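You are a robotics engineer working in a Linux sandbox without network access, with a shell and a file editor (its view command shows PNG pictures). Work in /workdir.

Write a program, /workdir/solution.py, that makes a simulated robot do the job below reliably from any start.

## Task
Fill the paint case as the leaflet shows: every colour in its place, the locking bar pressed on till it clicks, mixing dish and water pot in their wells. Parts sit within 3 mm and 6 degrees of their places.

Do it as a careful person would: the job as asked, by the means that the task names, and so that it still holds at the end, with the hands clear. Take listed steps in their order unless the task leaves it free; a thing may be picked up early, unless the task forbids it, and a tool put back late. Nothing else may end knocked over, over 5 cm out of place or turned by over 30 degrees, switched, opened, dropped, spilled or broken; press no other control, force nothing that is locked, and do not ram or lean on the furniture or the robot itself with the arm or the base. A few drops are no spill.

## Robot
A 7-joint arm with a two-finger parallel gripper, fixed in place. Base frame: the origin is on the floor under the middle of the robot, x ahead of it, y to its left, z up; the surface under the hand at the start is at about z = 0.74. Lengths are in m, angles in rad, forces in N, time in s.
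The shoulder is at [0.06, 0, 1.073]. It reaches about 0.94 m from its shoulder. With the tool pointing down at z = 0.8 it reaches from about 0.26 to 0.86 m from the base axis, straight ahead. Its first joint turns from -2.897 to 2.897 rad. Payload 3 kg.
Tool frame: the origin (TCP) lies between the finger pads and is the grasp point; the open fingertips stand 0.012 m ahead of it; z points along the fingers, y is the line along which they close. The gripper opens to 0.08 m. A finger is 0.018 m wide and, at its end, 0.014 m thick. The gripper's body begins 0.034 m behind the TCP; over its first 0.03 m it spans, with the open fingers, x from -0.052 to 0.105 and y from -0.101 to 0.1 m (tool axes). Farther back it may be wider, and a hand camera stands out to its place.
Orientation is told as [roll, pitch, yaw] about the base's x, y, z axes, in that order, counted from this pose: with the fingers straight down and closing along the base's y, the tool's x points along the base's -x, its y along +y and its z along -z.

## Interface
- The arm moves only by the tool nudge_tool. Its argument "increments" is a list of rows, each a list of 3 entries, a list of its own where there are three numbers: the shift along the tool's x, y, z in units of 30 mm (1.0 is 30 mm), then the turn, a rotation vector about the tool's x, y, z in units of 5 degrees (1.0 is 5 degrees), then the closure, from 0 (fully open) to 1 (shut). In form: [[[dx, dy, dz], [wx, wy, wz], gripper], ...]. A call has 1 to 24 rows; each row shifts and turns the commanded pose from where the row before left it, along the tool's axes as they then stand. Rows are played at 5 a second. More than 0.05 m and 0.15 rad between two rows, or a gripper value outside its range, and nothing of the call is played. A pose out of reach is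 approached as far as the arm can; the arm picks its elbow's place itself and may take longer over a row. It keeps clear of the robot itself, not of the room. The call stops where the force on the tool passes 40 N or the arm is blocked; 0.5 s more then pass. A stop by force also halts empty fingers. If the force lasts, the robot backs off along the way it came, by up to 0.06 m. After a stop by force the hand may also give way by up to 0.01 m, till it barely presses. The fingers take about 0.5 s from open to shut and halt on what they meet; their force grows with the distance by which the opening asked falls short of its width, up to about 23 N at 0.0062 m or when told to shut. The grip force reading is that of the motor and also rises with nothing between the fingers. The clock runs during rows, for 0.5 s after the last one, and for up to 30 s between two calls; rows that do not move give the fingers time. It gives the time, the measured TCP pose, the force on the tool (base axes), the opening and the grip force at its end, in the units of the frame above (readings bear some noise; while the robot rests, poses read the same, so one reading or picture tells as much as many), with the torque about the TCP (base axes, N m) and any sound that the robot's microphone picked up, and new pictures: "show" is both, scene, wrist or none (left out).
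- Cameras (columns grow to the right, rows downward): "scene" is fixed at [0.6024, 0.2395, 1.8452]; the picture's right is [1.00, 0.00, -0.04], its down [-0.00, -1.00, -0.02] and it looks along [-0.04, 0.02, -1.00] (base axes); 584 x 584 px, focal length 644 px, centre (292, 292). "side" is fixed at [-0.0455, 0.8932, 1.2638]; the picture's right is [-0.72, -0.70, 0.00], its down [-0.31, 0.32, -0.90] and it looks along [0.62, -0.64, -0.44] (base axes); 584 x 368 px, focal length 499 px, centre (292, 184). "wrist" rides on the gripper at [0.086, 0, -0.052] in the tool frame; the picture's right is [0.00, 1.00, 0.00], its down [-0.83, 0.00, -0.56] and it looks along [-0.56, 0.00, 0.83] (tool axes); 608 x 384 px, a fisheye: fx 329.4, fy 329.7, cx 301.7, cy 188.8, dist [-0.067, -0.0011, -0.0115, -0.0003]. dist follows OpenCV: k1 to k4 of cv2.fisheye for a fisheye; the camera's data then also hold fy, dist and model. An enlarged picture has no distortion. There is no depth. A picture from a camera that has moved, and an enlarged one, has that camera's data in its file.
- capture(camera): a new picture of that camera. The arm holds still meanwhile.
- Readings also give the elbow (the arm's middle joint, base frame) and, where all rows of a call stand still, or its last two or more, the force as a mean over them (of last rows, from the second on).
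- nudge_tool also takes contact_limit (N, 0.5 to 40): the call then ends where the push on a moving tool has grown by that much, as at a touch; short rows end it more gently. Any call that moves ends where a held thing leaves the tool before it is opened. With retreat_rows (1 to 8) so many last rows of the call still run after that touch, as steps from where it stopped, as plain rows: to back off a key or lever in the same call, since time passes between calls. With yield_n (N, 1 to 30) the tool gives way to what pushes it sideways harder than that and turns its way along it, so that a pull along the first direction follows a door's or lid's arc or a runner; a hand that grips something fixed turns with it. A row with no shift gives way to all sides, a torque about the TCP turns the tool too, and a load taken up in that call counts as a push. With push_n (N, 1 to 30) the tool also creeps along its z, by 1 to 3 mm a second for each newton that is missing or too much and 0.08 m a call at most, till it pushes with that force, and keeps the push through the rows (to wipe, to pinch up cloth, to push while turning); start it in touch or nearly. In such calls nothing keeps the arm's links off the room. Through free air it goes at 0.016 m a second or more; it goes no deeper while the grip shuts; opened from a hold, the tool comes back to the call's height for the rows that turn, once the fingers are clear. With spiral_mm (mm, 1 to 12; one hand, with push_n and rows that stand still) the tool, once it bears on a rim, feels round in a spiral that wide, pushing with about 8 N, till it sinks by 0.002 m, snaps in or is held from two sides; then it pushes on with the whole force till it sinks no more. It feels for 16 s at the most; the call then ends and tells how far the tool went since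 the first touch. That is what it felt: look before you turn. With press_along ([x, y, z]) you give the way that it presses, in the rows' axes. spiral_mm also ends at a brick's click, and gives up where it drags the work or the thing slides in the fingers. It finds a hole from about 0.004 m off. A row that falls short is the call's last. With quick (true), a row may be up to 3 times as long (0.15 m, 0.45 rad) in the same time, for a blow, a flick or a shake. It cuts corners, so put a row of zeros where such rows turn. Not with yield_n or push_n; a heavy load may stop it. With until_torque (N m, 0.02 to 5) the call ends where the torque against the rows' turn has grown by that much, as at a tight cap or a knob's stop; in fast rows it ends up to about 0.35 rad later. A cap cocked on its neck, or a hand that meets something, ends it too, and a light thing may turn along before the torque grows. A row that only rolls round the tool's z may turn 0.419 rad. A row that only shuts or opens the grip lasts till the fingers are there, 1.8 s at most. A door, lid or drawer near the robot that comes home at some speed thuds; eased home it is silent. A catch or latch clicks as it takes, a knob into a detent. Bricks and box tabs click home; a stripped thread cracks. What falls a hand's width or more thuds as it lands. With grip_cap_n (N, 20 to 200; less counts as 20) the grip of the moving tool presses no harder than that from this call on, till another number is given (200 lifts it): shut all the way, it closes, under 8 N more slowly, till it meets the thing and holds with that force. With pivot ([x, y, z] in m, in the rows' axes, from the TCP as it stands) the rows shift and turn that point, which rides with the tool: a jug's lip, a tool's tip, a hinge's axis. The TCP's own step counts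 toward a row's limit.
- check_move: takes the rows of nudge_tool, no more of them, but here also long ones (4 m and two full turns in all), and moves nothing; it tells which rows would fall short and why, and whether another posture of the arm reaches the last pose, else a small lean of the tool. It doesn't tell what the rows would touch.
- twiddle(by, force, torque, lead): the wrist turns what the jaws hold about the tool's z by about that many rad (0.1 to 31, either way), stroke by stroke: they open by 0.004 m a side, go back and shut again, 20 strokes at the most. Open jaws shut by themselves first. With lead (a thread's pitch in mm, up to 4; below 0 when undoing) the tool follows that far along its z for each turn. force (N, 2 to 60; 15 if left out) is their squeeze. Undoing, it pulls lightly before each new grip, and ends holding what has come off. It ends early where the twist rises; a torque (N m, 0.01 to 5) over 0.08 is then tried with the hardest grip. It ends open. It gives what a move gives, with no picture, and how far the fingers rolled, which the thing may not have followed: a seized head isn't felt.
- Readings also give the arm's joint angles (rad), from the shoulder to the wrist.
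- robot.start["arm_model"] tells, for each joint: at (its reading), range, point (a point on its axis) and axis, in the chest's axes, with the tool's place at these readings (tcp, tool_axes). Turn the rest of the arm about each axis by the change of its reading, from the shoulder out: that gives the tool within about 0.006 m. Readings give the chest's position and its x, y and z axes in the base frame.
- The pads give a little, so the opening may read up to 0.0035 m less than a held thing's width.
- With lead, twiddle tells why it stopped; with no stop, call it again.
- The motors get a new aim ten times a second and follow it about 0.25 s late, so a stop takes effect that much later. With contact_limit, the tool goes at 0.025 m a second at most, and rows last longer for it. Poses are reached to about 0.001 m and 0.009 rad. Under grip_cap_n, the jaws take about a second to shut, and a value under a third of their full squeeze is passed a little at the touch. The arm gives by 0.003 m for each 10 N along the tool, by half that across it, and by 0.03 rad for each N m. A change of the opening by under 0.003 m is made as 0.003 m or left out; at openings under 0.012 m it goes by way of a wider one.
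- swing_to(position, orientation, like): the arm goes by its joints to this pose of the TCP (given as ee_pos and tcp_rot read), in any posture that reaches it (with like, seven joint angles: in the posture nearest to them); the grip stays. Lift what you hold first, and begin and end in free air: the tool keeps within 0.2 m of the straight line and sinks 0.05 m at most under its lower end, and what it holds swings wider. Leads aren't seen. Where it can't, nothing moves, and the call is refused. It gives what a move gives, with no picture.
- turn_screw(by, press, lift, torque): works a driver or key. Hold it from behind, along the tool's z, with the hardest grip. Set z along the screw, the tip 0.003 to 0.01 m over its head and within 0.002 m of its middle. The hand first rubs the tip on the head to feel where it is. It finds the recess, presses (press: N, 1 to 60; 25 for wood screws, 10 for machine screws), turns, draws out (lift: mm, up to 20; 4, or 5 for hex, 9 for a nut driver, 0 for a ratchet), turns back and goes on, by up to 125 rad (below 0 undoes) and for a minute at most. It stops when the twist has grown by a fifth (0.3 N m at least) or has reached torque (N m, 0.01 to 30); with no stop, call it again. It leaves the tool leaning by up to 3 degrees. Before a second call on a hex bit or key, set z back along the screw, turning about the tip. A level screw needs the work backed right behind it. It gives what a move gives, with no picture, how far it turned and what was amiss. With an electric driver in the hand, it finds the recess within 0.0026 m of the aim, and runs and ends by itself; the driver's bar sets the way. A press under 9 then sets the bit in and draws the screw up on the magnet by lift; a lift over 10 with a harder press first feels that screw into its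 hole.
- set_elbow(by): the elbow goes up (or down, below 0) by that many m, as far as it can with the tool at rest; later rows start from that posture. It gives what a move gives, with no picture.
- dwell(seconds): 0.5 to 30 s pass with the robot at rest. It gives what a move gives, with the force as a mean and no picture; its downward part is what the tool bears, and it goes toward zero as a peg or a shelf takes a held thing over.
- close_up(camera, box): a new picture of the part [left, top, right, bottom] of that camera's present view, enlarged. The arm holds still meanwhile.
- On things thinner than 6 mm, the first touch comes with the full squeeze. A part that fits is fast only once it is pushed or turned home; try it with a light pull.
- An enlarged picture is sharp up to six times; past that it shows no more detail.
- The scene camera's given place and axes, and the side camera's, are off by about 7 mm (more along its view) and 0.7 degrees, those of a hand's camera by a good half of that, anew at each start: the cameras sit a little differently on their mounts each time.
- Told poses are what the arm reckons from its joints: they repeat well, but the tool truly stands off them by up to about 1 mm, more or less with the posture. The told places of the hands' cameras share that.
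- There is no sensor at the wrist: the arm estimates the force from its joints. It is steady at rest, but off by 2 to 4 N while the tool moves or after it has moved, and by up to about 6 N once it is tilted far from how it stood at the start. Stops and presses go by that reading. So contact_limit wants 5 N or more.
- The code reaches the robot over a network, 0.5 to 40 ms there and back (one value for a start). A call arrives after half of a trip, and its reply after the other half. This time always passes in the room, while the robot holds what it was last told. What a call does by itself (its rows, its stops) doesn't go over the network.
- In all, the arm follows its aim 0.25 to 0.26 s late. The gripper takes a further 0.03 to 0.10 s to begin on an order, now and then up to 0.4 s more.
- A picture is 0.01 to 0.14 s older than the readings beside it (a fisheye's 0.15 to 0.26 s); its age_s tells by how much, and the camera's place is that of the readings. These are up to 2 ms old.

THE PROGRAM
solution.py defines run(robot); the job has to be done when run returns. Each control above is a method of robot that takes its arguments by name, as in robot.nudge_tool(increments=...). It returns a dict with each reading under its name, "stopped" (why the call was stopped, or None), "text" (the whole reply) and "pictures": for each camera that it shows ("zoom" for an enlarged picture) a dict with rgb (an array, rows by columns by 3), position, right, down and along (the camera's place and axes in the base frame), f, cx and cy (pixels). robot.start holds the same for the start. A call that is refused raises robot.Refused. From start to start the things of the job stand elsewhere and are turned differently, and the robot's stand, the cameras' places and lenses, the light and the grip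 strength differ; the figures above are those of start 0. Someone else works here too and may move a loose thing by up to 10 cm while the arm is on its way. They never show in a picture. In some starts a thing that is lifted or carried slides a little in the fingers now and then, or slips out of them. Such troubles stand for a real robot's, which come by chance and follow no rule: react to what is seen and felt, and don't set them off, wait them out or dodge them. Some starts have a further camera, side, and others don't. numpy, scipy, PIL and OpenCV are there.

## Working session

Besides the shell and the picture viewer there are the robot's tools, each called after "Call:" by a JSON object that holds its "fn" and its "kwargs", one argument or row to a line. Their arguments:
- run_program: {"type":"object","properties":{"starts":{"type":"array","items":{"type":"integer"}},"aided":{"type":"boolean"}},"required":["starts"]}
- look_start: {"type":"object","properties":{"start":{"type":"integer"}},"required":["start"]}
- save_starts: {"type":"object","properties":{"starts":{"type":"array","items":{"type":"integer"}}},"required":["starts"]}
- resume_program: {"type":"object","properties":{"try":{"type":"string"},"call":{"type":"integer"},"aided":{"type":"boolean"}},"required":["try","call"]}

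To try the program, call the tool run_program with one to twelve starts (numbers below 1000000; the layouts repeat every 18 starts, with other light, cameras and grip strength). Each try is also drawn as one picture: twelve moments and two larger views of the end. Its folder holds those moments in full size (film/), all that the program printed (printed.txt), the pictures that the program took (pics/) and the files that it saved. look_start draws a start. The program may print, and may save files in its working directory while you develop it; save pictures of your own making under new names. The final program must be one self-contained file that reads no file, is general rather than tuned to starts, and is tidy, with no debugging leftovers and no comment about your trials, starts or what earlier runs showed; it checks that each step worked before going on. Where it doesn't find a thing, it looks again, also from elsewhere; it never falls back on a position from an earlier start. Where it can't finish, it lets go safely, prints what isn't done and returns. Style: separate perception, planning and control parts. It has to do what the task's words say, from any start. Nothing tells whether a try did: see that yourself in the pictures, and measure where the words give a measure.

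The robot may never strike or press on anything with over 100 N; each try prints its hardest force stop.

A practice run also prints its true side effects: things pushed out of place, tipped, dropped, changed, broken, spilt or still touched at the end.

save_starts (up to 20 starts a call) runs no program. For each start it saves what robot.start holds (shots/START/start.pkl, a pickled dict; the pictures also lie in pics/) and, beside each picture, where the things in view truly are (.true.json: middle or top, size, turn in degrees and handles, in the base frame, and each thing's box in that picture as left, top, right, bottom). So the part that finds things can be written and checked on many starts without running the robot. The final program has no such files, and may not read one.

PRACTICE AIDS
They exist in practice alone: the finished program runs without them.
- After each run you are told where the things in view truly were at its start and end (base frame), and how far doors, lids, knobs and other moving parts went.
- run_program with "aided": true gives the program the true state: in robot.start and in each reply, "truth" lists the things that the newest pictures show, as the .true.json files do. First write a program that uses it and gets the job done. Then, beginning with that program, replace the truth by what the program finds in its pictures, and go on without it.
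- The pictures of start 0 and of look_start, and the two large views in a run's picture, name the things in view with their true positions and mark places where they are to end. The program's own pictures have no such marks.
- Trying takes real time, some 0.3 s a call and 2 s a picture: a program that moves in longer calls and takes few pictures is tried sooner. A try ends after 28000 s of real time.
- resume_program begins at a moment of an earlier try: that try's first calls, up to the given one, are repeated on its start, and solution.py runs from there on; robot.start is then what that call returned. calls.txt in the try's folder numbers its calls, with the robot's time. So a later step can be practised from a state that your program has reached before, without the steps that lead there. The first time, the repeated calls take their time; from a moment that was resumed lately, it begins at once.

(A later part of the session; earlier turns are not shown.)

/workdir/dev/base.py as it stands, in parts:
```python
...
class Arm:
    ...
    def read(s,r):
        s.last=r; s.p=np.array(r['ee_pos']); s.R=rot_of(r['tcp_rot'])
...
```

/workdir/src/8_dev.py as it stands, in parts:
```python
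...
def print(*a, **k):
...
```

View /workdir/v/b.png

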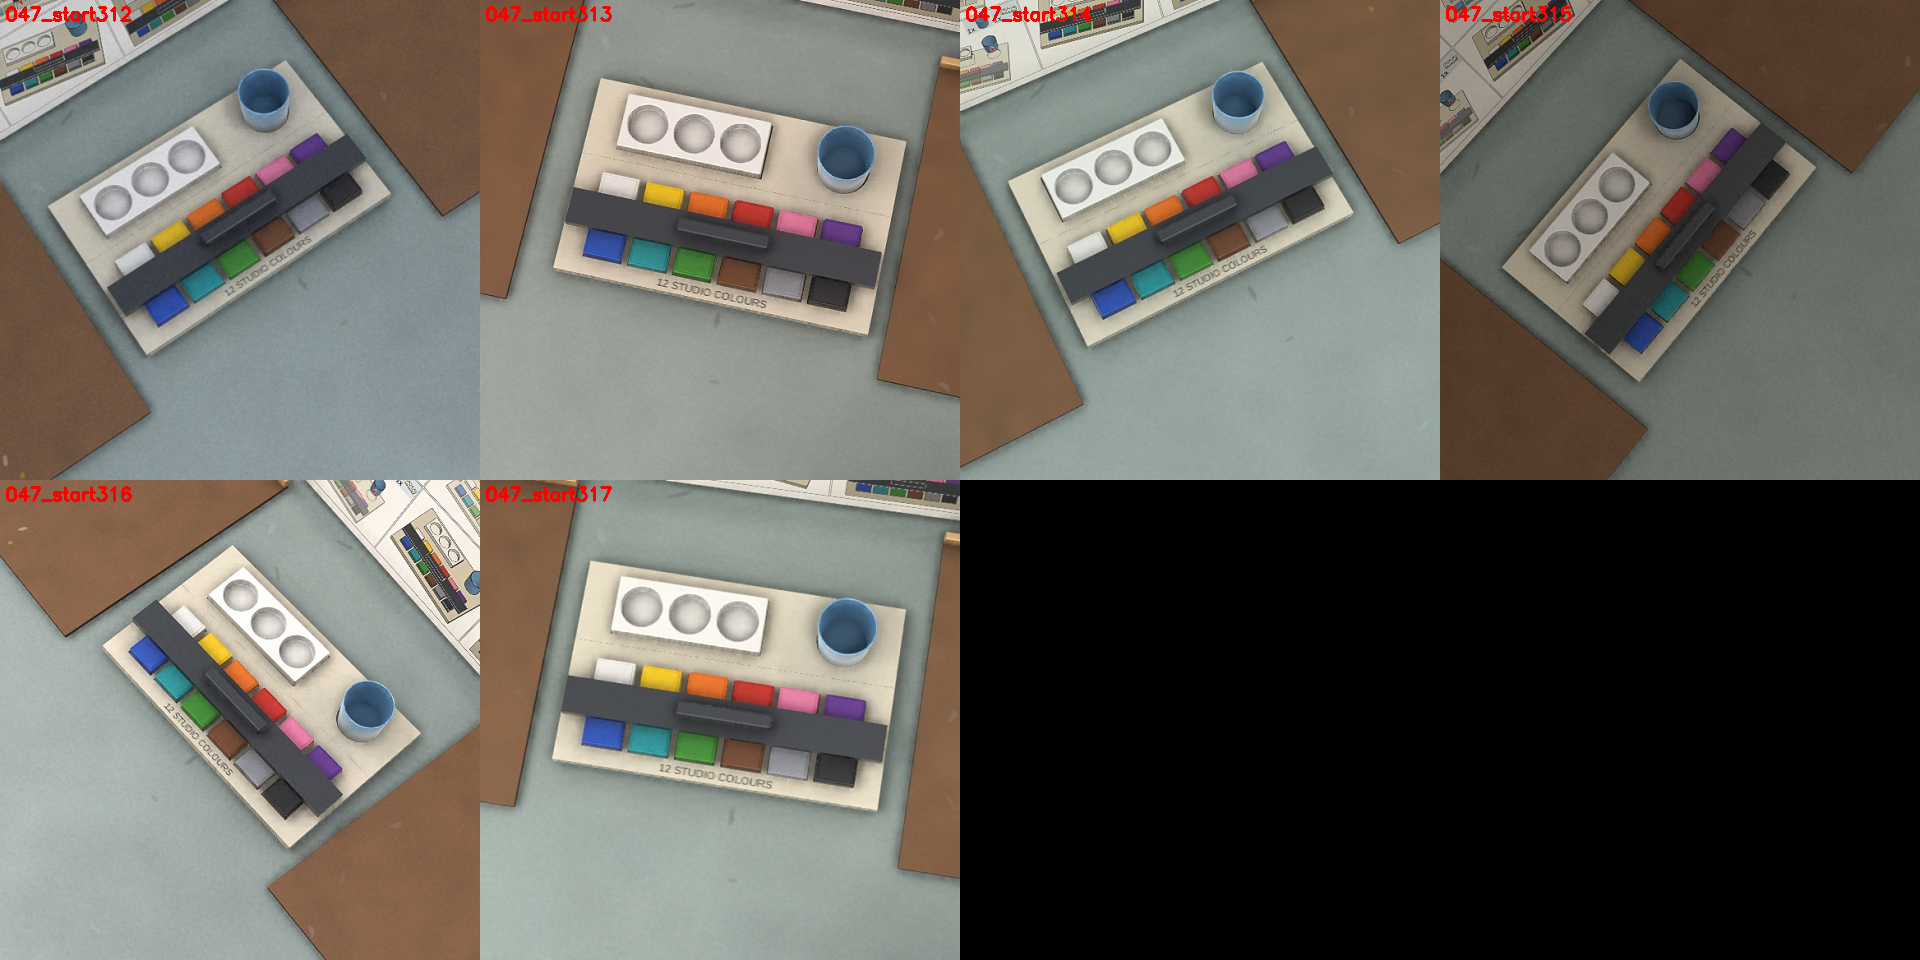

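View /workdir/runs/047_start313/film.png

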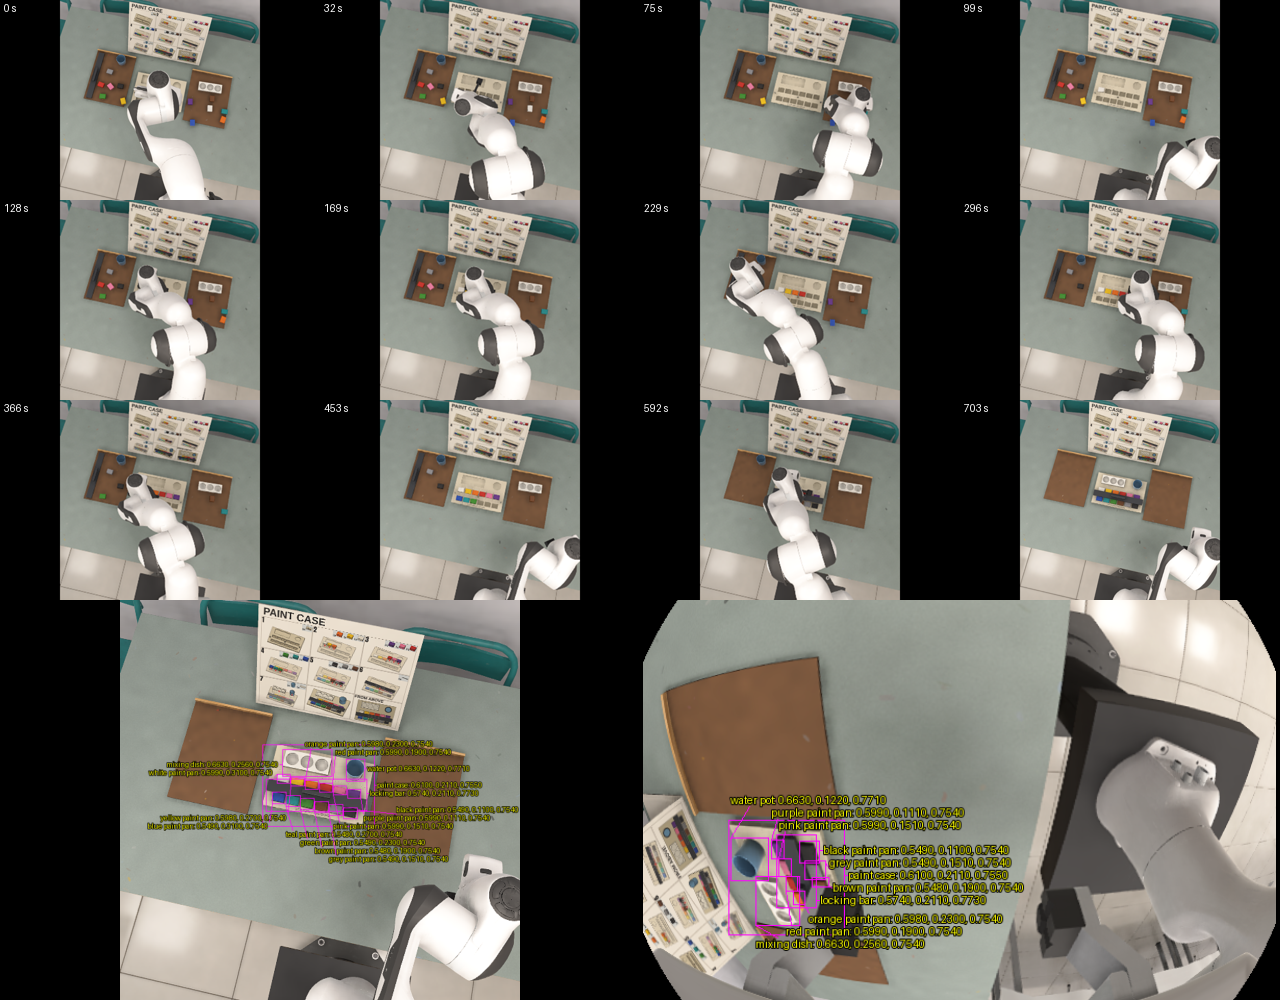

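```bash
cd /workdir && sed -n 1405,1492p solution.py; sed -n 1783,1850p solution.py; awk '$2>555 && $2<625' runs/047_start313/calls.txt | tr '\n' ';'
```

```text
            self.reading = control(**arguments)
        except self.robot.Refused as refusal:
            self.aim = self.tool
            raise Trouble(f'the robot refused a move ({refusal})') from refusal
        if self.reading.get('heard'):
            self.sounds.append(str(self.reading['heard']))

    def _play(self, aims, **options):
        """Go through these commanded poses. Gives the reason if the robot stopped on the way."""
        for first in range(0, len(aims), 24):
            rows = []
            for aim in aims[first:first + 24]:
                step = step_between(self.aim, aim)
                rows.append([(step[:3] / 0.03).tolist(), (step[3:] / (5 * DEG)).tolist(), self.closure])
                self.aim = aim
            self._order(self.robot.nudge_tool, increments=rows, **options)
            stopped = self.reading['stopped'] or ('out of reach' in self.reading['text'] and 'out of reach')
            if stopped or 'push_n' in options:
                self.aim = self.tool
                return stopped
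        return None

    def travel(self, waypoints, stride=0.045):
        """Go through free air and come to rest."""
        aims = [self.aim]
        for waypoint in waypoints:
            if gap(aims[-1], waypoint).max() > 0.2 * MM:
                aims += between(aims[-1], waypoint, stride, 3 * stride)
        stopped = self._play(aims[1:] + aims[-1:] * 2)
        self.aim = self.tool
        distance, angle = gap(self.tool, waypoints[-1])
        if stopped or distance > 8 * MM or angle > 3 * DEG:
            raise Trouble(f'the arm did not arrive ({stopped or "it fell short"})')

    def raise_elbow(self):
        """Over many moves the elbow tends to swing out; bring it back over the arm."""
        sideways = unit(np.cross(UP, flange_offset(self.tool)))
        if abs((self.reading['elbow'] - SHOULDER) @ sideways) > 0.04:
            with suppress(Trouble):
                self._order(self.robot.set_elbow, by=0.3)
                self.aim = self.tool

    def swing(self, goal):
        """Go by the joints, and so get out of a cramped posture into the one of the start."""
        angles, joints = attitude(goal), list(self.robot.start['joint angles'])
        joints[0] = float(bearing(goal[:3, 3]))
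        joints[6] = float(joints[0] - angles[0])
        self._order(self.robot.swing_to, position=goal[:3, 3].tolist(),
                    orientation=wrap(angles[::-1]).tolist(), like=joints)
        self.aim = self.tool

    def move(self, target, **options):
        """A short, slow, straight move. Gives the reason if the robot stopped on the way."""
        aims = between(self.aim, target, 8 * MM, 0.05)
        return self._play(aims + aims[-1:], **options)

    def settle(self, target):
        """Move in free air, then correct until the readings agree with the target."""
        for _ in range(4):
            stopped = self.move(target)
            self.aim = self.tool
            if stopped:
                raise Trouble(f'the arm did not arrive ({stopped})')
            if (gap(self.tool, target) < (0.45 * MM, 0.005)).all():
                return

    def height_over(self, target):
        return self.tool[2, 3] - target[2, 3]

    def open_to(self, opening):
        """Set the fingers; a change too small for the gripper goes by way of a wider opening."""
        change = abs(opening - self.opening)
        for width in [] if change < MM else [opening] if change > 3.5 * MM else [opening + 8 * MM, opening]:
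            self.closure = float(np.clip(1 - width / WIDEST, 0, 1))
            self._play([self.aim] * 2)

    def shut(self):
        self.closure = 1.0
        self._play([self.aim] * 3)

    def feel_for_hole(self):
        """Bear lightly on a rim and feel round until the held part sinks in."""
        self._play([self.aim] * 3, push_n=6, spiral_mm=4, press_along=(-self.aim[2, :3]).tolist())


class Eyes:
    """Takes enlarged pictures of chosen points with the scene camera and the wrist camera."""

        target = plan_set_down(self.world, grasp.part, self.hold, grasp.grip, arm.aim)
        if target is None:
            target = raised(arm.aim, self.world.table - arm.aim[2, 3] + FINGERTIP)
        else:
            self.go(raised(target, HOVER))
        self.check_hold()
        arm.move(target, contact_limit=6)
        self.release()
        grasp.part.pose = self.world.laid_flat(grasp.part.shape, grasp.part.pose)

    def line_up(self):
        """Bring the held part just over its seat. Gives the tool's pose when seated, or None."""
        world, arm, grasp = self.world, self.arm, self.grasp
        part, low = grasp.part, False
        target = plan_seating(world, part, self.hold, grasp.grip, arm.aim)
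        for _ in range(6):
            if target is None:
                break
            if low:
                arm.settle(raised(target, WELL_DEPTH + 3 * MM))
            else:
                self.go(raised(target, HOVER))
            view = self.look_at_held(45 * MM)
            if not self.measure_hold(view):
                break
            part.pose = arm.tool @ self.hold
            self.measure_case(view)
            before, target = target, plan_seating(world, part, self.hold, grasp.grip, arm.aim)
            if target is None:
                break
            shift, turn = gap(before, target)
            if low and shift < 2.5 * MM and turn < 2.5 * DEG:
                arm.settle(raised(target, WELL_DEPTH + 3 * MM))
                return target
            low = not low and shift < 4 * MM and turn < 4 * DEG
        return None

    def lower_into_seat(self, target):
        """Go down in two steps, and feel for the opening if the part bears on the rim."""
        arm, bar = self.arm, self.grasp.part.shape is BAR
        for height in [WELL_DEPTH / 2] if bar else [WELL_DEPTH / 2, 0]:
            stage = raised(target, height)
            stopped = arm.move(stage)
            self.check_hold()
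            if stopped or arm.height_over(stage) > 1.6 * MM:
                arm.feel_for_hole()
                self.check_hold()
                if arm.height_over(stage) > 2 * MM:
                    return False
                target = raised(arm.tool, -arm.height_over(target))
        return self.press_till_click(target) if bar else True

    def press_till_click(self, target):
        arm = self.arm
        for depth in np.arange(0, 22, 2) * MM:
            stopped = arm.move(raised(target, -depth))
            if stopped or self.bar_clicked() or arm.upward_force > 33:
                break
        arm.move(raised(target, arm.height_over(target)))
        return self.bar_clicked()

    def bar_clicked(self):
        return any('snap' in sound or 'click' in sound for sound in self.arm.sounds)

    def seems_seated(self, part):
        near = gap(part.pose, self.world.seat(part))[0] < 4 * MM and not tumbled(part.pose)
        return near and (part.shape is not BAR or self.bar_clicked())

441 555.4 s nudge_tool;442 556.3 s nudge_tool;443 557.3 s nudge_tool;444 558.2 s nudge_tool;445 559.1 s nudge_tool;446 560.1 s nudge_tool;447 561.0 s nudge_tool;448 562.7 s nudge_tool;449 562.8 s close_up;450 566.2 s nudge_tool;451 566.2 s close_up;452 566.5 s close_up;453 566.5 s close_up;454 566.6 s close_up;455 568.0 s nudge_tool;456 573.4 s nudge_tool;457 574.9 s nudge_tool;458 576.0 s set_elbow;459 576.0 s close_up;460 577.5 s nudge_tool;461 577.6 s close_up;462 579.0 s nudge_tool;463 580.0 s nudge_tool;464 580.9 s nudge_tool;465 581.8 s nudge_tool;466 583.8 s nudge_tool;467 585.1 s nudge_tool;468 586.8 s nudge_tool;469 586.9 s close_up;470 592.4 s nudge_tool;471 592.4 s close_up;472 593.9 s nudge_tool;473 594.9 s nudge_tool;474 595.8 s nudge_tool;475 596.7 s nudge_tool;476 596.8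 s close_up;477 598.0 s nudge_tool;478 598.9 s nudge_tool;479 599.8 s nudge_tool;480 600.8 s nudge_tool;481 601.7 s nudge_tool;482 602.6 s nudge_tool;483 603.5 s nudge_tool;484 604.5 s nudge_tool;485 605.4 s nudge_tool;486 606.4 s nudge_tool;487 607.3 s nudge_tool;488 608.4 s nudge_tool;489 609.5 s nudge_tool;490 611.3 s nudge_tool;491 611.3 s close_up;492 615.4 s nudge_tool;493 616.7 s set_elbow;494 616.7 s close_up;495 617.0 s close_up;496 617.0 s close_up;497 617.1 s close_up;498 618.7 s nudge_tool;499 621.8 s nudge_tool;500 621.8 s close_up;501 623.4 s nudge_tool;502 623.4 s close_up;503 624.7 s nudge_tool;
```

```bash
cd /workdir && python3 - <<'E'
import glob,cv2,json,numpy as np
ims=[]
for run in '046_start309 045_start305 046_start310'.split():
    fs=sorted(glob.glob(f'runs/{run}/pics/*_zoom.png'),key=lambda f:int(f.split('/')[-1].split('_')[0]))
    im=cv2.imread(fs[-2])
    c={'046_start309':(172,226),'045_start305':(137,268),'046_start310':(158,304)}[run]
    p=cv2.cvtColor(im[c[1]-36:c[1]+36,c[0]-44:c[0]+44],cv2.COLOR_BGR2GRAY).astype(float)
    hi=np.percentile(p,98); p=np.clip((p-(hi-45))/45,0,1)*255
    p=cv2.resize(p.astype(np.uint8),None,fx=6,fy=6,interpolation=cv2.INTER_CUBIC); cv2.putText(p,run,(5,420),0,0.7,255,2); ims.append(p)
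cv2.imwrite('v/c.png',np.hstack(ims))
E
```

```text
(no output)
```

View /workdir/v/c.png

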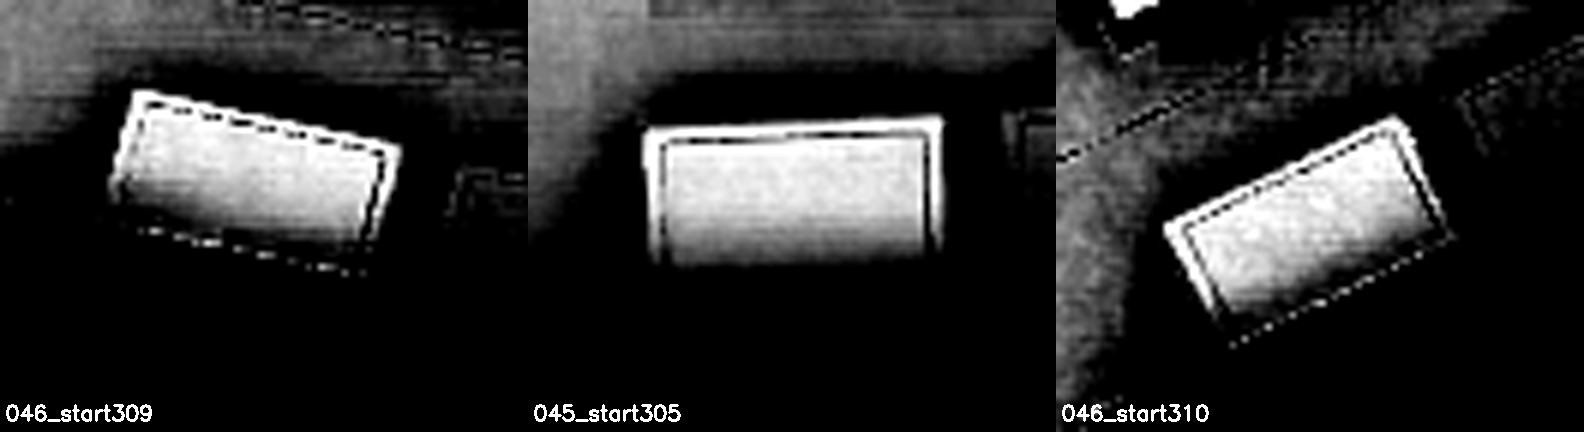

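```bash
cd /workdir && cmp solution.py dev/final_045.py && cat > solution.py <<'E'
def run(robot):
    print(robot.start['stopped'])
    print(robot.start['text'])
E
```

```text
(no output)
```

Call:
{"fn": "resume_program", "kwargs": {
  "try": "047_start313",
  "call": 487
}}

```text
start 313: the program ran to its end; ended at 607 s after 0 calls; force stops 1, the hardest at 40 N; side effects: pc bar is still touched; picture: runs/048_start313/film.png
truly, at the start (base frame, m): paint case middle [0.611, 0.213, 0.755], turned -90.0 degrees; white paint pan middle [0.577, -0.079, 0.754], turned 7.0 degrees; yellow paint pan middle [0.515, 0.394, 0.754], turned -153.0 degrees; orange paint pan middle [0.531, -0.159, 0.754], turned -10.0 degrees; red paint pan middle [0.58, 0.538, 0.754], turned 80.0 degrees; pink paint pan middle [0.581, 0.483, 0.754], turned 52.0 degrees; purple paint pan middle [0.591, 0.033, 0.754], turned -170.0 degrees; blue paint pan middle [0.48, 0.0, 0.753], turned 12.0 degrees; teal paint pan middle [0.577, -0.16, 0.754], turned -87.0 degrees; green paint pan middle [0.517, 0.511, 0.754], turned -82.0 degrees; brown paint pan middle [0.634, -0.082, 0.754], turned 6.0 degrees; grey paint pan middle [0.665, 0.51, 0.754], turned -96.0 degrees; black paint pan middle [0.595, 0.43, 0.754], turned -88.0 degrees; mixing dish middle [0.695, -0.06, 0.754], turned -87.0 degrees; water pot middle [0.74, 0.46, 0.771], turned -90.0 degrees; locking bar middle [0.63, 0.585, 0.757], turned 0.0 degrees
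truly, at the end (base frame, m): paint case middle [0.61, 0.212, 0.755], turned -90.0 degrees; white paint pan middle [0.599, 0.312, 0.754], turned 90.0 degrees; yellow paint pan middle [0.599, 0.272, 0.754], turned -90.0 degrees; orange paint pan middle [0.599, 0.231, 0.754], turned 90.0 degrees; red paint pan middle [0.6, 0.192, 0.754], turned 90.0 degrees; pink paint pan middle [0.599, 0.152, 0.754], turned 90.0 degrees; purple paint pan middle [0.6, 0.112, 0.754], turned -90.0 degrees; blue paint pan middle [0.549, 0.312, 0.754], turned 90.0 degrees; teal paint pan middle [0.549, 0.271, 0.754], turned -90.0 degrees; green paint pan middle [0.55, 0.232, 0.754], turned -90.0 degrees; brown paint pan middle [0.549, 0.192, 0.754], turned 90.0 degrees; grey paint pan middle [0.549, 0.152, 0.754], turned -89.0 degrees; black paint pan middle [0.549, 0.111, 0.754], turned -90.0 degrees; mixing dish middle [0.695, -0.06, 0.754], turned -87.0 degrees; water pot middle [0.74, 0.46, 0.771], turned -90.0 degrees; locking bar middle [0.574, 0.212, 0.773], turned -90.0 degrees
None
clock: 607.3
ee_pos: [0.5742, 0.2289, 0.7871]
tcp_rot: [-0.007, 0.223, 1.571]
wrist_force: [-6.5, -5.3, 21.8]
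moment: [0.06, 0.05, 0.16]
gripper_width: 0.0115
gripper_force: 31.1
joint angles: [0.695, 0.578, -0.237, 2.077, -0.126, 0.604, -0.976]
elbow: [0.256, 0.1391, 1.2941]
joints allow a turn about the tool's z of: [3.665, -3.142]
chest position: [-0.0005, -0.0002, 1.0731]
chest axes: [[1.0, 0.0, 0.0006], [0.0, 1.0, 0.0003], [-0.0006, -0.0003, 1.0]]
heard: snap
stops so far: 1, the hardest at 40 N
```

```bash
cd /workdir && cp dev/final_045.py solution.py && md5sum solution.py
```

```text
6dc399754051f9c2ae3b25eeeeef0644  solution.py
```

```bash
cd /workdir && python3 - <<'E'
L=[l.split() for l in open('runs/047_start313/calls.txt')]
t0=0;line=''
for n,t,_,k in [l[:4] for l in L]:
    d=float(t)-t0;t0=float(t)
    line+= f'|{n}c ' if k=='close_up' else (f'{d:.1f} ' if k=='nudge_tool' else f'[{k[:5]}] ')
    if len(line)>170: print(line); line=f'({t}) '
print(line)
E
sed -n 1700,1782p solution.py
```

```text
3.1 [set_e] |3c |4c 3.8 |6c 5.9 |8c 7.8 1.0 [set_e] |12c 6.3 |14c 8.0 0.7 |17c 6.5 [set_e] |20c |21c |22c |23c 15.2 2.6 |26c 1.6 |28c 1.4 1.0 0.9 0.9 2.0 1.3 1.7 |36c 4.4 
(81.3) |38c 1.5 0.9 0.9 1.0 |43c 1.0 0.9 1.0 0.9 0.9 1.0 1.1 1.8 |52c 4.6 [set_e] |55c |56c |57c |58c 1.5 4.8 [set_e] |62c 1.6 [set_e] |65c 1.2 0.9 1.0 1.9 1.3 1.6 |72c 3.6 
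(121.1) [set_e] |75c 1.4 1.0 0.9 0.9 |80c 1.0 0.9 1.0 0.9 0.9 1.0 0.9 1.7 |89c 4.4 |91c |92c |93c |94c 1.6 2.3 |97c 1.8 |99c 1.4 1.0 0.9 0.9 2.0 1.3 1.6 |107c 5.0 [set_e] 
(160.5) |110c 1.4 1.0 0.9 |114c 1.1 0.9 0.9 1.0 0.9 0.9 1.2 1.7 |123c 4.3 |125c |126c |127c |128c 1.4 5.5 1.2 [set_e] |133c 1.5 |135c 3.8 1.9 1.4 1.7 |140c 3.7 [set_e] |143c 
(201.1) 1.4 0.9 0.9 1.0 |148c 1.0 1.0 0.9 1.0 0.9 1.1 1.8 |156c 4.0 |158c |159c |160c |161c 1.7 5.5 0.7 [set_e] |166c 1.5 [set_e] |169c 4.1 5.4 0.8 |173c |174c |175c |176c 
(239.4) 6.5 [set_e] |179c 1.6 [set_e] |182c 1.4 1.0 0.9 0.9 2.0 1.3 1.7 |190c 3.2 [set_e] |193c 1.4 0.9 0.9 1.0 |198c 1.0 1.0 1.1 0.9 1.2 1.7 |205c 3.8 |207c |208c |209c |210c 
(278.2) 1.7 3.0 |213c 1.6 |215c 1.4 1.0 1.9 1.3 1.6 |221c 4.2 [set_e] |224c 1.4 1.0 0.9 0.9 |229c 1.0 0.9 1.0 0.9 0.9 7.1 0.9 1.0 1.7 |239c 3.7 |241c |242c |243c |244c 1.8 
(322.5) 2.4 |247c 1.6 |249c 1.4 2.0 1.3 1.7 |254c 5.3 [set_e] 2.1 1.1 1.7 3.6 |261c |262c |263c |264c 1.4 3.3 |267c 1.5 |269c 1.4 0.9 2.0 1.3 1.7 |275c 2.2 |277c 1.4 1.0 0.9 
(367.4) 1.0 |282c 1.0 1.0 0.9 0.9 1.0 0.9 1.1 1.8 |291c 4.4 [set_e] |294c |295c |296c |297c 1.6 2.7 |300c 1.6 |302c 1.5 0.9 0.9 1.0 1.9 1.3 1.6 |310c 4.3 |312c 1.5 |314c 1.0 
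(404.5) 1.0 0.9 1.6 1.8 |320c 4.2 [set_e] |323c |324c |325c |326c 1.5 5.6 0.7 [set_e] |331c 1.5 |333c 1.4 1.9 1.4 1.7 |338c 3.3 |340c 1.4 |342c 1.0 0.9 0.9 1.0 3.1 0.9 1.2 
(446.4) 1.7 |351c 4.0 [set_e] |354c |355c |356c |357c 1.4 2.8 |360c 1.7 |362c 1.5 0.9 1.0 0.9 1.9 1.4 1.5 |370c 4.5 [set_e] |373c 1.4 |375c 1.0 1.0 0.9 0.9 1.0 1.3 1.7 |383c 
(483.2) 3.8 |385c |386c |387c |388c 1.7 5.4 1.1 [set_e] |393c 1.6 [set_e] |396c 1.4 1.0 0.9 0.9 1.9 1.4 1.7 |404c 4.1 |406c 1.4 0.9 1.0 0.9 |411c 1.0 0.9 1.1 1.0 4.6 1.2 1.7 
(528.7) |419c 3.7 |421c |422c |423c |424c 1.5 5.1 [set_e] |428c 1.5 |430c 1.4 1.0 1.9 1.3 1.6 |436c 3.7 |438c 1.4 |440c 1.0 0.9 1.0 0.9 0.9 1.0 0.9 1.7 |449c 3.4 |451c |452c 
(566.5) |453c |454c 1.4 5.4 1.5 [set_e] |459c 1.5 |461c 1.4 1.0 0.9 0.9 2.0 1.3 1.7 |469c 5.5 |471c 1.5 1.0 0.9 0.9 |476c 1.2 0.9 0.9 1.0 0.9 0.9 0.9 1.0 0.9 1.0 0.9 1.1 1.1 
(609.5) 1.8 |491c 4.1 [set_e] |494c |495c |496c |497c 1.6 3.1 |500c 1.6 |502c 1.3 2.0 1.3 1.5 |507c 3.3 |509c |510c 1.4 0.9 1.0 0.9 |515c |516c 1.0 0.9 1.0 0.9 0.9 1.0 7.7 
(650.7) 1.2 1.7 |526c 4.5 [set_e] |529c |530c |531c |532c 1.4 5.4 1.0 [set_e] |537c 1.6 |539c 1.9 1.1 1.0 0.9 0.9 2.0 1.8 1.8 |548c 3.8 [set_e] |551c 1.6 0.9 |554c |555c 1.0 
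(690.3) 0.9 0.9 1.0 0.9 1.1 1.8 |563c 4.5 [set_e] |566c |567c |568c |569c 
        """Fit a part that lies under the hand to the wrist camera's views; the last one counts most."""
        world = self.world
        frame, _ = world.fit(part, part.pose, views)
        frame, backing = refine(part.shape, frame, views[-1:], world.blockers(part), level_doubt(frame, 1, 1))
        if part.shape is BAR:
            frame, backing = best_lengthwise(BAR, frame, views[-1:], world.blockers(part))
        if backing < part.shape.likely - (0.15 if len(views) == 1 else 0):
            world.doubt_place(part, for_good=backing < 0.25)
            raise Trouble('it is not where it was')
        part.pose = paint_side_up(frame, views) if part.shape is PAN else frame

    def inspect(self, part):
        """Measure a part that lies awkwardly from two sides."""
        views = []
        self.arm.open_to(0.06)
        for tool in plan_looks(self.world, part, self.arm.opening):
            with suppress(Trouble):
                self.go(tool)
                views.append(self.eyes.from_hand(surroundings(part.pose, part.shape.size, 40 * MM)))
            if len(views) == 2:
                break
        if views:
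            self.measure_loose(part, views)

    def approach(self, grasp, to_seat):
        """Come down over a part, measuring it twice. Gives the grasp that suits it then, or None."""
        part, views = grasp.part, []
        for height, margin in ((HIGH_LOOK, 60 * MM), (LOW_LOOK, 30 * MM)):
            self.arm.open_to(grasp.opening)
            self.go(raised(grasp.tool, height))
            views.append(self.eyes.from_hand(surroundings(part.pose, part.shape.size, margin)))
            self.measure_loose(part, views)
            grasp = plan_grasp(self.world, part, self.arm.aim, to_seat)
            if grasp is None:
                break
        return grasp

    def take(self, grasp):
        arm = self.arm
        arm.open_to(grasp.opening)
        if not in_line(arm.aim, grasp.tool):
            self.go(raised(grasp.tool, LOW_LOOK))
        arm.settle(raised(grasp.tool, 0.75 * LOW_LOOK))
        if arm.move(grasp.tool, contact_limit=8) or arm.height_over(grasp.tool) > 2 * MM:
            raise Trouble('the fingers met something on the way down')
        arm.shut()
        if not arm.holds(grasp.grip.width):
            self.world.doubt_place(grasp.part, for_good=arm.opening < 3 * MM)
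            arm.open_to(grasp.opening)
            raise Trouble('the fingers did not get hold of it')
        grasp.tool = arm.tool
        self.grasp, self.hold = grasp, grasp.hold()
        self.world.refuted.clear()
        arm.move(raised(grasp.tool, HOVER))
        self.check_hold()

    def slide_free(self, part):
        """Drag a part, with the fingertips on its top, so that it comes to lie where they can take it."""
        arm, ends = self.arm, plan_slide(self.world, part, self.arm.aim)
        if ends is None:
            self.world.doubt_place(part, for_good=True)
            raise Trouble('the fingers have no room')
        start, end = ends
        arm.shut()
        self.go(raised(start, HOVER / 2))
        arm.move(raised(start, self.world.table + FINGERTIP - start[2, 3]), contact_limit=5)
        arm.move(raised(end, arm.height_over(end)), push_n=7)
        part.pose = end @ inv(start) @ part.pose
        self.release()
        print(f'{part.name}: dragged free')

    def release(self):
        """Open the fingers a little and lift them straight off."""
        arm = self.arm
        if self.grasp:
            self.grasp.part.pose = arm.tool @ self.hold
            arm.open_to(max(arm.opening, self.grasp.grip.width) + 2 * RELEASE_GAP)
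            self.grasp = None
        arm.travel([raised(arm.aim, LOW_LOOK)], 0.012)

    def set_down(self):
        """Stand the held part on free table, or failing that on what lies below it."""
        grasp, arm = self.grasp, self.arm
```

```bash
cd /workdir && cat > solution.py <<'E'
def run(robot):
    print(robot.start['stopped'])
    print(robot.start['text'])
E
```

```text
(no output)
```

Call:
{"fn": "resume_program", "kwargs": {
  "try": "047_start313",
  "call": 235
}}

```text
start 313: the program ran to its end; ended at 313 s after 0 calls; force stops 0; side effects: pc purple is still touched; picture: runs/049_start313/film.png
truly, at the start (base frame, m): paint case middle [0.611, 0.213, 0.755], turned -90.0 degrees; white paint pan middle [0.577, -0.079, 0.754], turned 7.0 degrees; yellow paint pan middle [0.515, 0.394, 0.754], turned -153.0 degrees; orange paint pan middle [0.531, -0.159, 0.754], turned -10.0 degrees; red paint pan middle [0.58, 0.538, 0.754], turned 80.0 degrees; pink paint pan middle [0.581, 0.483, 0.754], turned 52.0 degrees; purple paint pan middle [0.591, 0.033, 0.754], turned -170.0 degrees; blue paint pan middle [0.48, 0.0, 0.753], turned 12.0 degrees; teal paint pan middle [0.577, -0.16, 0.754], turned -87.0 degrees; green paint pan middle [0.517, 0.511, 0.754], turned -82.0 degrees; brown paint pan middle [0.634, -0.082, 0.754], turned 6.0 degrees; grey paint pan middle [0.665, 0.51, 0.754], turned -96.0 degrees; black paint pan middle [0.595, 0.43, 0.754], turned -88.0 degrees; mixing dish middle [0.695, -0.06, 0.754], turned -87.0 degrees; water pot middle [0.74, 0.46, 0.771], turned -90.0 degrees; locking bar middle [0.63, 0.585, 0.757], turned 0.0 degrees
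truly, at the end (base frame, m): paint case middle [0.61, 0.212, 0.755], turned -90.0 degrees; white paint pan middle [0.599, 0.312, 0.754], turned 90.0 degrees; yellow paint pan middle [0.599, 0.272, 0.754], turned -90.0 degrees; orange paint pan middle [0.599, 0.231, 0.754], turned 90.0 degrees; red paint pan middle [0.6, 0.192, 0.754], turned 90.0 degrees; pink paint pan middle [0.599, 0.152, 0.754], turned 90.0 degrees; purple paint pan middle [0.599, 0.112, 0.754], turned -90.0 degrees; blue paint pan middle [0.48, 0.0, 0.753], turned 12.0 degrees; teal paint pan middle [0.577, -0.16, 0.754], turned -87.0 degrees; green paint pan middle [0.517, 0.511, 0.754], turned -82.0 degrees; brown paint pan middle [0.634, -0.082, 0.754], turned 6.0 degrees; grey paint pan middle [0.665, 0.51, 0.754], turned -96.0 degrees; black paint pan middle [0.595, 0.43, 0.754], turned -88.0 degrees; mixing dish middle [0.695, -0.06, 0.754], turned -87.0 degrees; water pot middle [0.74, 0.46, 0.771], turned -90.0 degrees; locking bar middle [0.63, 0.585, 0.757], turned 0.0 degrees
stopped in row 3: it sank and bears again, or is held from two sides; the commanded pose is now the measured one
clock: 313.1
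ee_pos: [0.5993, 0.1122, 0.7666]
tcp_rot: [0.0, 0.009, 1.574]
wrist_force: [1.1, -1.2, 0.6]
mean force: [0.3, 0.29, 5.21]
moment: [0.39, 0.09, 0.1]
gripper_width: 0.0253
gripper_force: 31.3
joint angles: [-0.023, 0.578, 0.201, 2.173, -0.295, 0.417, -1.157]
elbow: [0.3009, 0.0109, 1.294]
joints allow a turn about the tool's z of: [4.189, -2.967]
the tool went since the first touch: [-0.0017, 0.0002, 0.0]
chest position: [0.0, 0.0001, 1.0731]
chest axes: [[1.0, 0.0001, 0.0], [-0.0001, 1.0, 0.0], [0.0, 0.0, 1.0]]
stopped in row 3: it sank and bears again, or is held from two sides; the commanded pose is now the measured one
```

```bash
cd /workdir && cp dev/final_045.py solution.py && md5sum solution.py
```

```text
6dc399754051f9c2ae3b25eeeeef0644  solution.py
```

```bash
cd /workdir && cat > solution.py <<'E'
def run(robot):
    print(robot.start['stopped'])
    print(robot.start['text'])
E
```

```text
(no output)
```

Call:
{"fn": "resume_program", "kwargs": {
  "try": "047_start313",
  "call": 415
}}

```text
start 313: the program ran to its end; ended at 521 s after 0 calls; force stops 1, the hardest at 40 N; side effects: pc grey is still touched; pc grey does not stay where it was left; picture: runs/050_start313/film.png
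truly, at the start (base frame, m): paint case middle [0.611, 0.213, 0.755], turned -90.0 degrees; white paint pan middle [0.577, -0.079, 0.754], turned 7.0 degrees; yellow paint pan middle [0.515, 0.394, 0.754], turned -153.0 degrees; orange paint pan middle [0.531, -0.159, 0.754], turned -10.0 degrees; red paint pan middle [0.58, 0.538, 0.754], turned 80.0 degrees; pink paint pan middle [0.581, 0.483, 0.754], turned 52.0 degrees; purple paint pan middle [0.591, 0.033, 0.754], turned -170.0 degrees; blue paint pan middle [0.48, 0.0, 0.753], turned 12.0 degrees; teal paint pan middle [0.577, -0.16, 0.754], turned -87.0 degrees; green paint pan middle [0.517, 0.511, 0.754], turned -82.0 degrees; brown paint pan middle [0.634, -0.082, 0.754], turned 6.0 degrees; grey paint pan middle [0.665, 0.51, 0.754], turned -96.0 degrees; black paint pan middle [0.595, 0.43, 0.754], turned -88.0 degrees; mixing dish middle [0.695, -0.06, 0.754], turned -87.0 degrees; water pot middle [0.74, 0.46, 0.771], turned -90.0 degrees; locking bar middle [0.63, 0.585, 0.757], turned 0.0 degrees
truly, at the end (base frame, m): paint case middle [0.61, 0.212, 0.755], turned -90.0 degrees; white paint pan middle [0.599, 0.312, 0.754], turned 90.0 degrees; yellow paint pan middle [0.599, 0.271, 0.754], turned -90.0 degrees; orange paint pan middle [0.599, 0.231, 0.754], turned 90.0 degrees; red paint pan middle [0.6, 0.192, 0.754], turned 90.0 degrees; pink paint pan middle [0.599, 0.152, 0.754], turned 90.0 degrees; purple paint pan middle [0.6, 0.112, 0.754], turned -90.0 degrees; blue paint pan middle [0.549, 0.312, 0.754], turned 90.0 degrees; teal paint pan middle [0.549, 0.271, 0.754], turned -89.0 degrees; green paint pan middle [0.55, 0.232, 0.754], turned -90.0 degrees; brown paint pan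 middle [0.549, 0.191, 0.754], turned 90.0 degrees; grey paint pan middle [0.55, 0.152, 0.759], turned -88.0 degrees; black paint pan middle [0.595, 0.43, 0.754], turned -88.0 degrees; mixing dish middle [0.695, -0.06, 0.754], turned -87.0 degrees; water pot middle [0.74, 0.46, 0.771], turned -90.0 degrees; locking bar middle [0.63, 0.585, 0.757], turned 0.0 degrees
None
clock: 521.2
ee_pos: [0.5489, 0.1532, 0.772]
tcp_rot: [-0.095, 0.036, 1.607]
wrist_force: [4.2, 1.6, 6.0]
moment: [0.18, 0.19, -0.11]
gripper_width: 0.0253
gripper_force: 31.1
joint angles: [0.133, 0.487, 0.12, 2.351, -0.471, 0.248, -0.92]
elbow: [0.277, 0.0391, 1.3141]
joints allow a turn about the tool's z of: [4.189, -3.142]
chest position: [0.0, 0.0001, 1.0731]
chest axes: [[1.0, 0.0, 0.0], [0.0, 1.0, 0.0], [0.0, 0.0, 1.0]]
stops so far: 1, the hardest at 40 N
```

```bash
cd /workdir && cp dev/final_045.py solution.py && md5sum solution.py
```

```text
6dc399754051f9c2ae3b25eeeeef0644  solution.py
```

```bash
cd /workdir && cat > solution.py <<'E'
def run(robot):
    print(robot.start['stopped'])
    print(robot.start['text'])
E
```

```text
(no output)
```

Call:
{"fn": "resume_program", "kwargs": {
  "try": "047_start313",
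  "call": 346
}}

```text
start 313: the program ran to its end; ended at 441 s after 0 calls; force stops 1, the hardest at 40 N; side effects: pc green is still touched; picture: runs/051_start313/film.png
truly, at the start (base frame, m): paint case middle [0.611, 0.213, 0.755], turned -90.0 degrees; white paint pan middle [0.577, -0.079, 0.754], turned 7.0 degrees; yellow paint pan middle [0.515, 0.394, 0.754], turned -153.0 degrees; orange paint pan middle [0.531, -0.159, 0.754], turned -10.0 degrees; red paint pan middle [0.58, 0.538, 0.754], turned 80.0 degrees; pink paint pan middle [0.581, 0.483, 0.754], turned 52.0 degrees; purple paint pan middle [0.591, 0.033, 0.754], turned -170.0 degrees; blue paint pan middle [0.48, 0.0, 0.753], turned 12.0 degrees; teal paint pan middle [0.577, -0.16, 0.754], turned -87.0 degrees; green paint pan middle [0.517, 0.511, 0.754], turned -82.0 degrees; brown paint pan middle [0.634, -0.082, 0.754], turned 6.0 degrees; grey paint pan middle [0.665, 0.51, 0.754], turned -96.0 degrees; black paint pan middle [0.595, 0.43, 0.754], turned -88.0 degrees; mixing dish middle [0.695, -0.06, 0.754], turned -87.0 degrees; water pot middle [0.74, 0.46, 0.771], turned -90.0 degrees; locking bar middle [0.63, 0.585, 0.757], turned 0.0 degrees
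truly, at the end (base frame, m): paint case middle [0.61, 0.212, 0.755], turned -90.0 degrees; white paint pan middle [0.599, 0.312, 0.754], turned 90.0 degrees; yellow paint pan middle [0.599, 0.272, 0.754], turned -90.0 degrees; orange paint pan middle [0.599, 0.231, 0.754], turned 90.0 degrees; red paint pan middle [0.6, 0.192, 0.754], turned 90.0 degrees; pink paint pan middle [0.599, 0.152, 0.754], turned 90.0 degrees; purple paint pan middle [0.6, 0.112, 0.754], turned -90.0 degrees; blue paint pan middle [0.549, 0.312, 0.754], turned 90.0 degrees; teal paint pan middle [0.549, 0.271, 0.754], turned -89.0 degrees; green paint pan middle [0.549, 0.23, 0.761], turned -89.0 degrees; brown paint pan middle [0.634, -0.082, 0.754], turned 6.0 degrees; grey paint pan middle [0.665, 0.51, 0.754], turned -96.0 degrees; black paint pan middle [0.595, 0.43, 0.754], turned -88.0 degrees; mixing dish middle [0.695, -0.06, 0.754], turned -87.0 degrees; water pot middle [0.74, 0.46, 0.771], turned -90.0 degrees; locking bar middle [0.63, 0.585, 0.757], turned 0.0 degrees
stopped in row 2: the force on the tool passed its limit at 40 N (the readings are from after the stop); the commanded pose is now the measured one
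clock: 441.2
ee_pos: [0.5488, 0.2296, 0.774]
tcp_rot: [-0.006, 0.01, 1.583]
wrist_force: [0.3, -0.7, -0.5]
moment: [0.3, 0.23, -0.02]
gripper_width: 0.025
gripper_force: 31.1
joint angles: [0.443, 0.525, -0.003, 2.227, -0.028, 0.389, -1.117]
elbow: [0.268, 0.0981, 1.3051]
joints allow a turn about the tool's z of: [3.84, -3.142]
chest position: [0.0, 0.0001, 1.0731]
chest axes: [[1.0, 0.0, 0.0], [0.0, 1.0, 0.0], [0.0, 0.0, 1.0]]
stops so far: 1, the hardest at 40 N
stopped in row 2: the force on the tool passed its limit at 40 N (the readings are from after the stop); the commanded pose is now the measured one
```

```bash
cd /workdir && cp dev/final_045.py solution.py && md5sum solution.py
```

```text
6dc399754051f9c2ae3b25eeeeef0644  solution.py
```

```bash
cd /workdir && for d in runs/04[567]_start3*; do cmp solution.py $d/solution.py || echo differs $d; done; python3 -c "import ast;ast.parse(open('solution.py').read());print('parses')"; grep -n -E '^(import|from) ' solution.py; grep -n -i -E "\bopen\(|imread|imwrite|pickle|truth|np\.load|np\.save" solution.py; sed -n 1,24p solution.py; grep -l 'The case is filled and the bar has clicked' runs/04[567]_start3*/printed.txt | wc -l
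```

```text
parses
10:import itertools
11:from collections import Counter, defaultdict
12:from contextlib import suppress
13:from dataclasses import dataclass
15:import cv2
16:import numpy as np
17:from scipy.spatial import ConvexHull, cKDTree
18:from scipy.spatial.transform import Rotation
19:from scipy.stats import theilslopes
"""Fill the paint case as its leaflet shows.

The program repeats one cycle until every part is seated: survey the table, take the next part of
the leaflet, measure it in the hand, seat it and check it.

Parts of this file: geometry, the set, perception, planning, control, the job.
Lengths are in m, angles in rad, forces in N. Poses are 4 x 4 matrices, in the base frame unless
they are named otherwise.
"""
import itertools
from collections import Counter, defaultdict
from contextlib import suppress
from dataclasses import dataclass

import cv2
import numpy as np
from scipy.spatial import ConvexHull, cKDTree
from scipy.spatial.transform import Rotation
from scipy.stats import theilslopes

MM = 1e-3
DEG = np.pi / 180
AXES = np.eye(3)
ORIGIN, UP = np.zeros(3), AXES[2]
18
```

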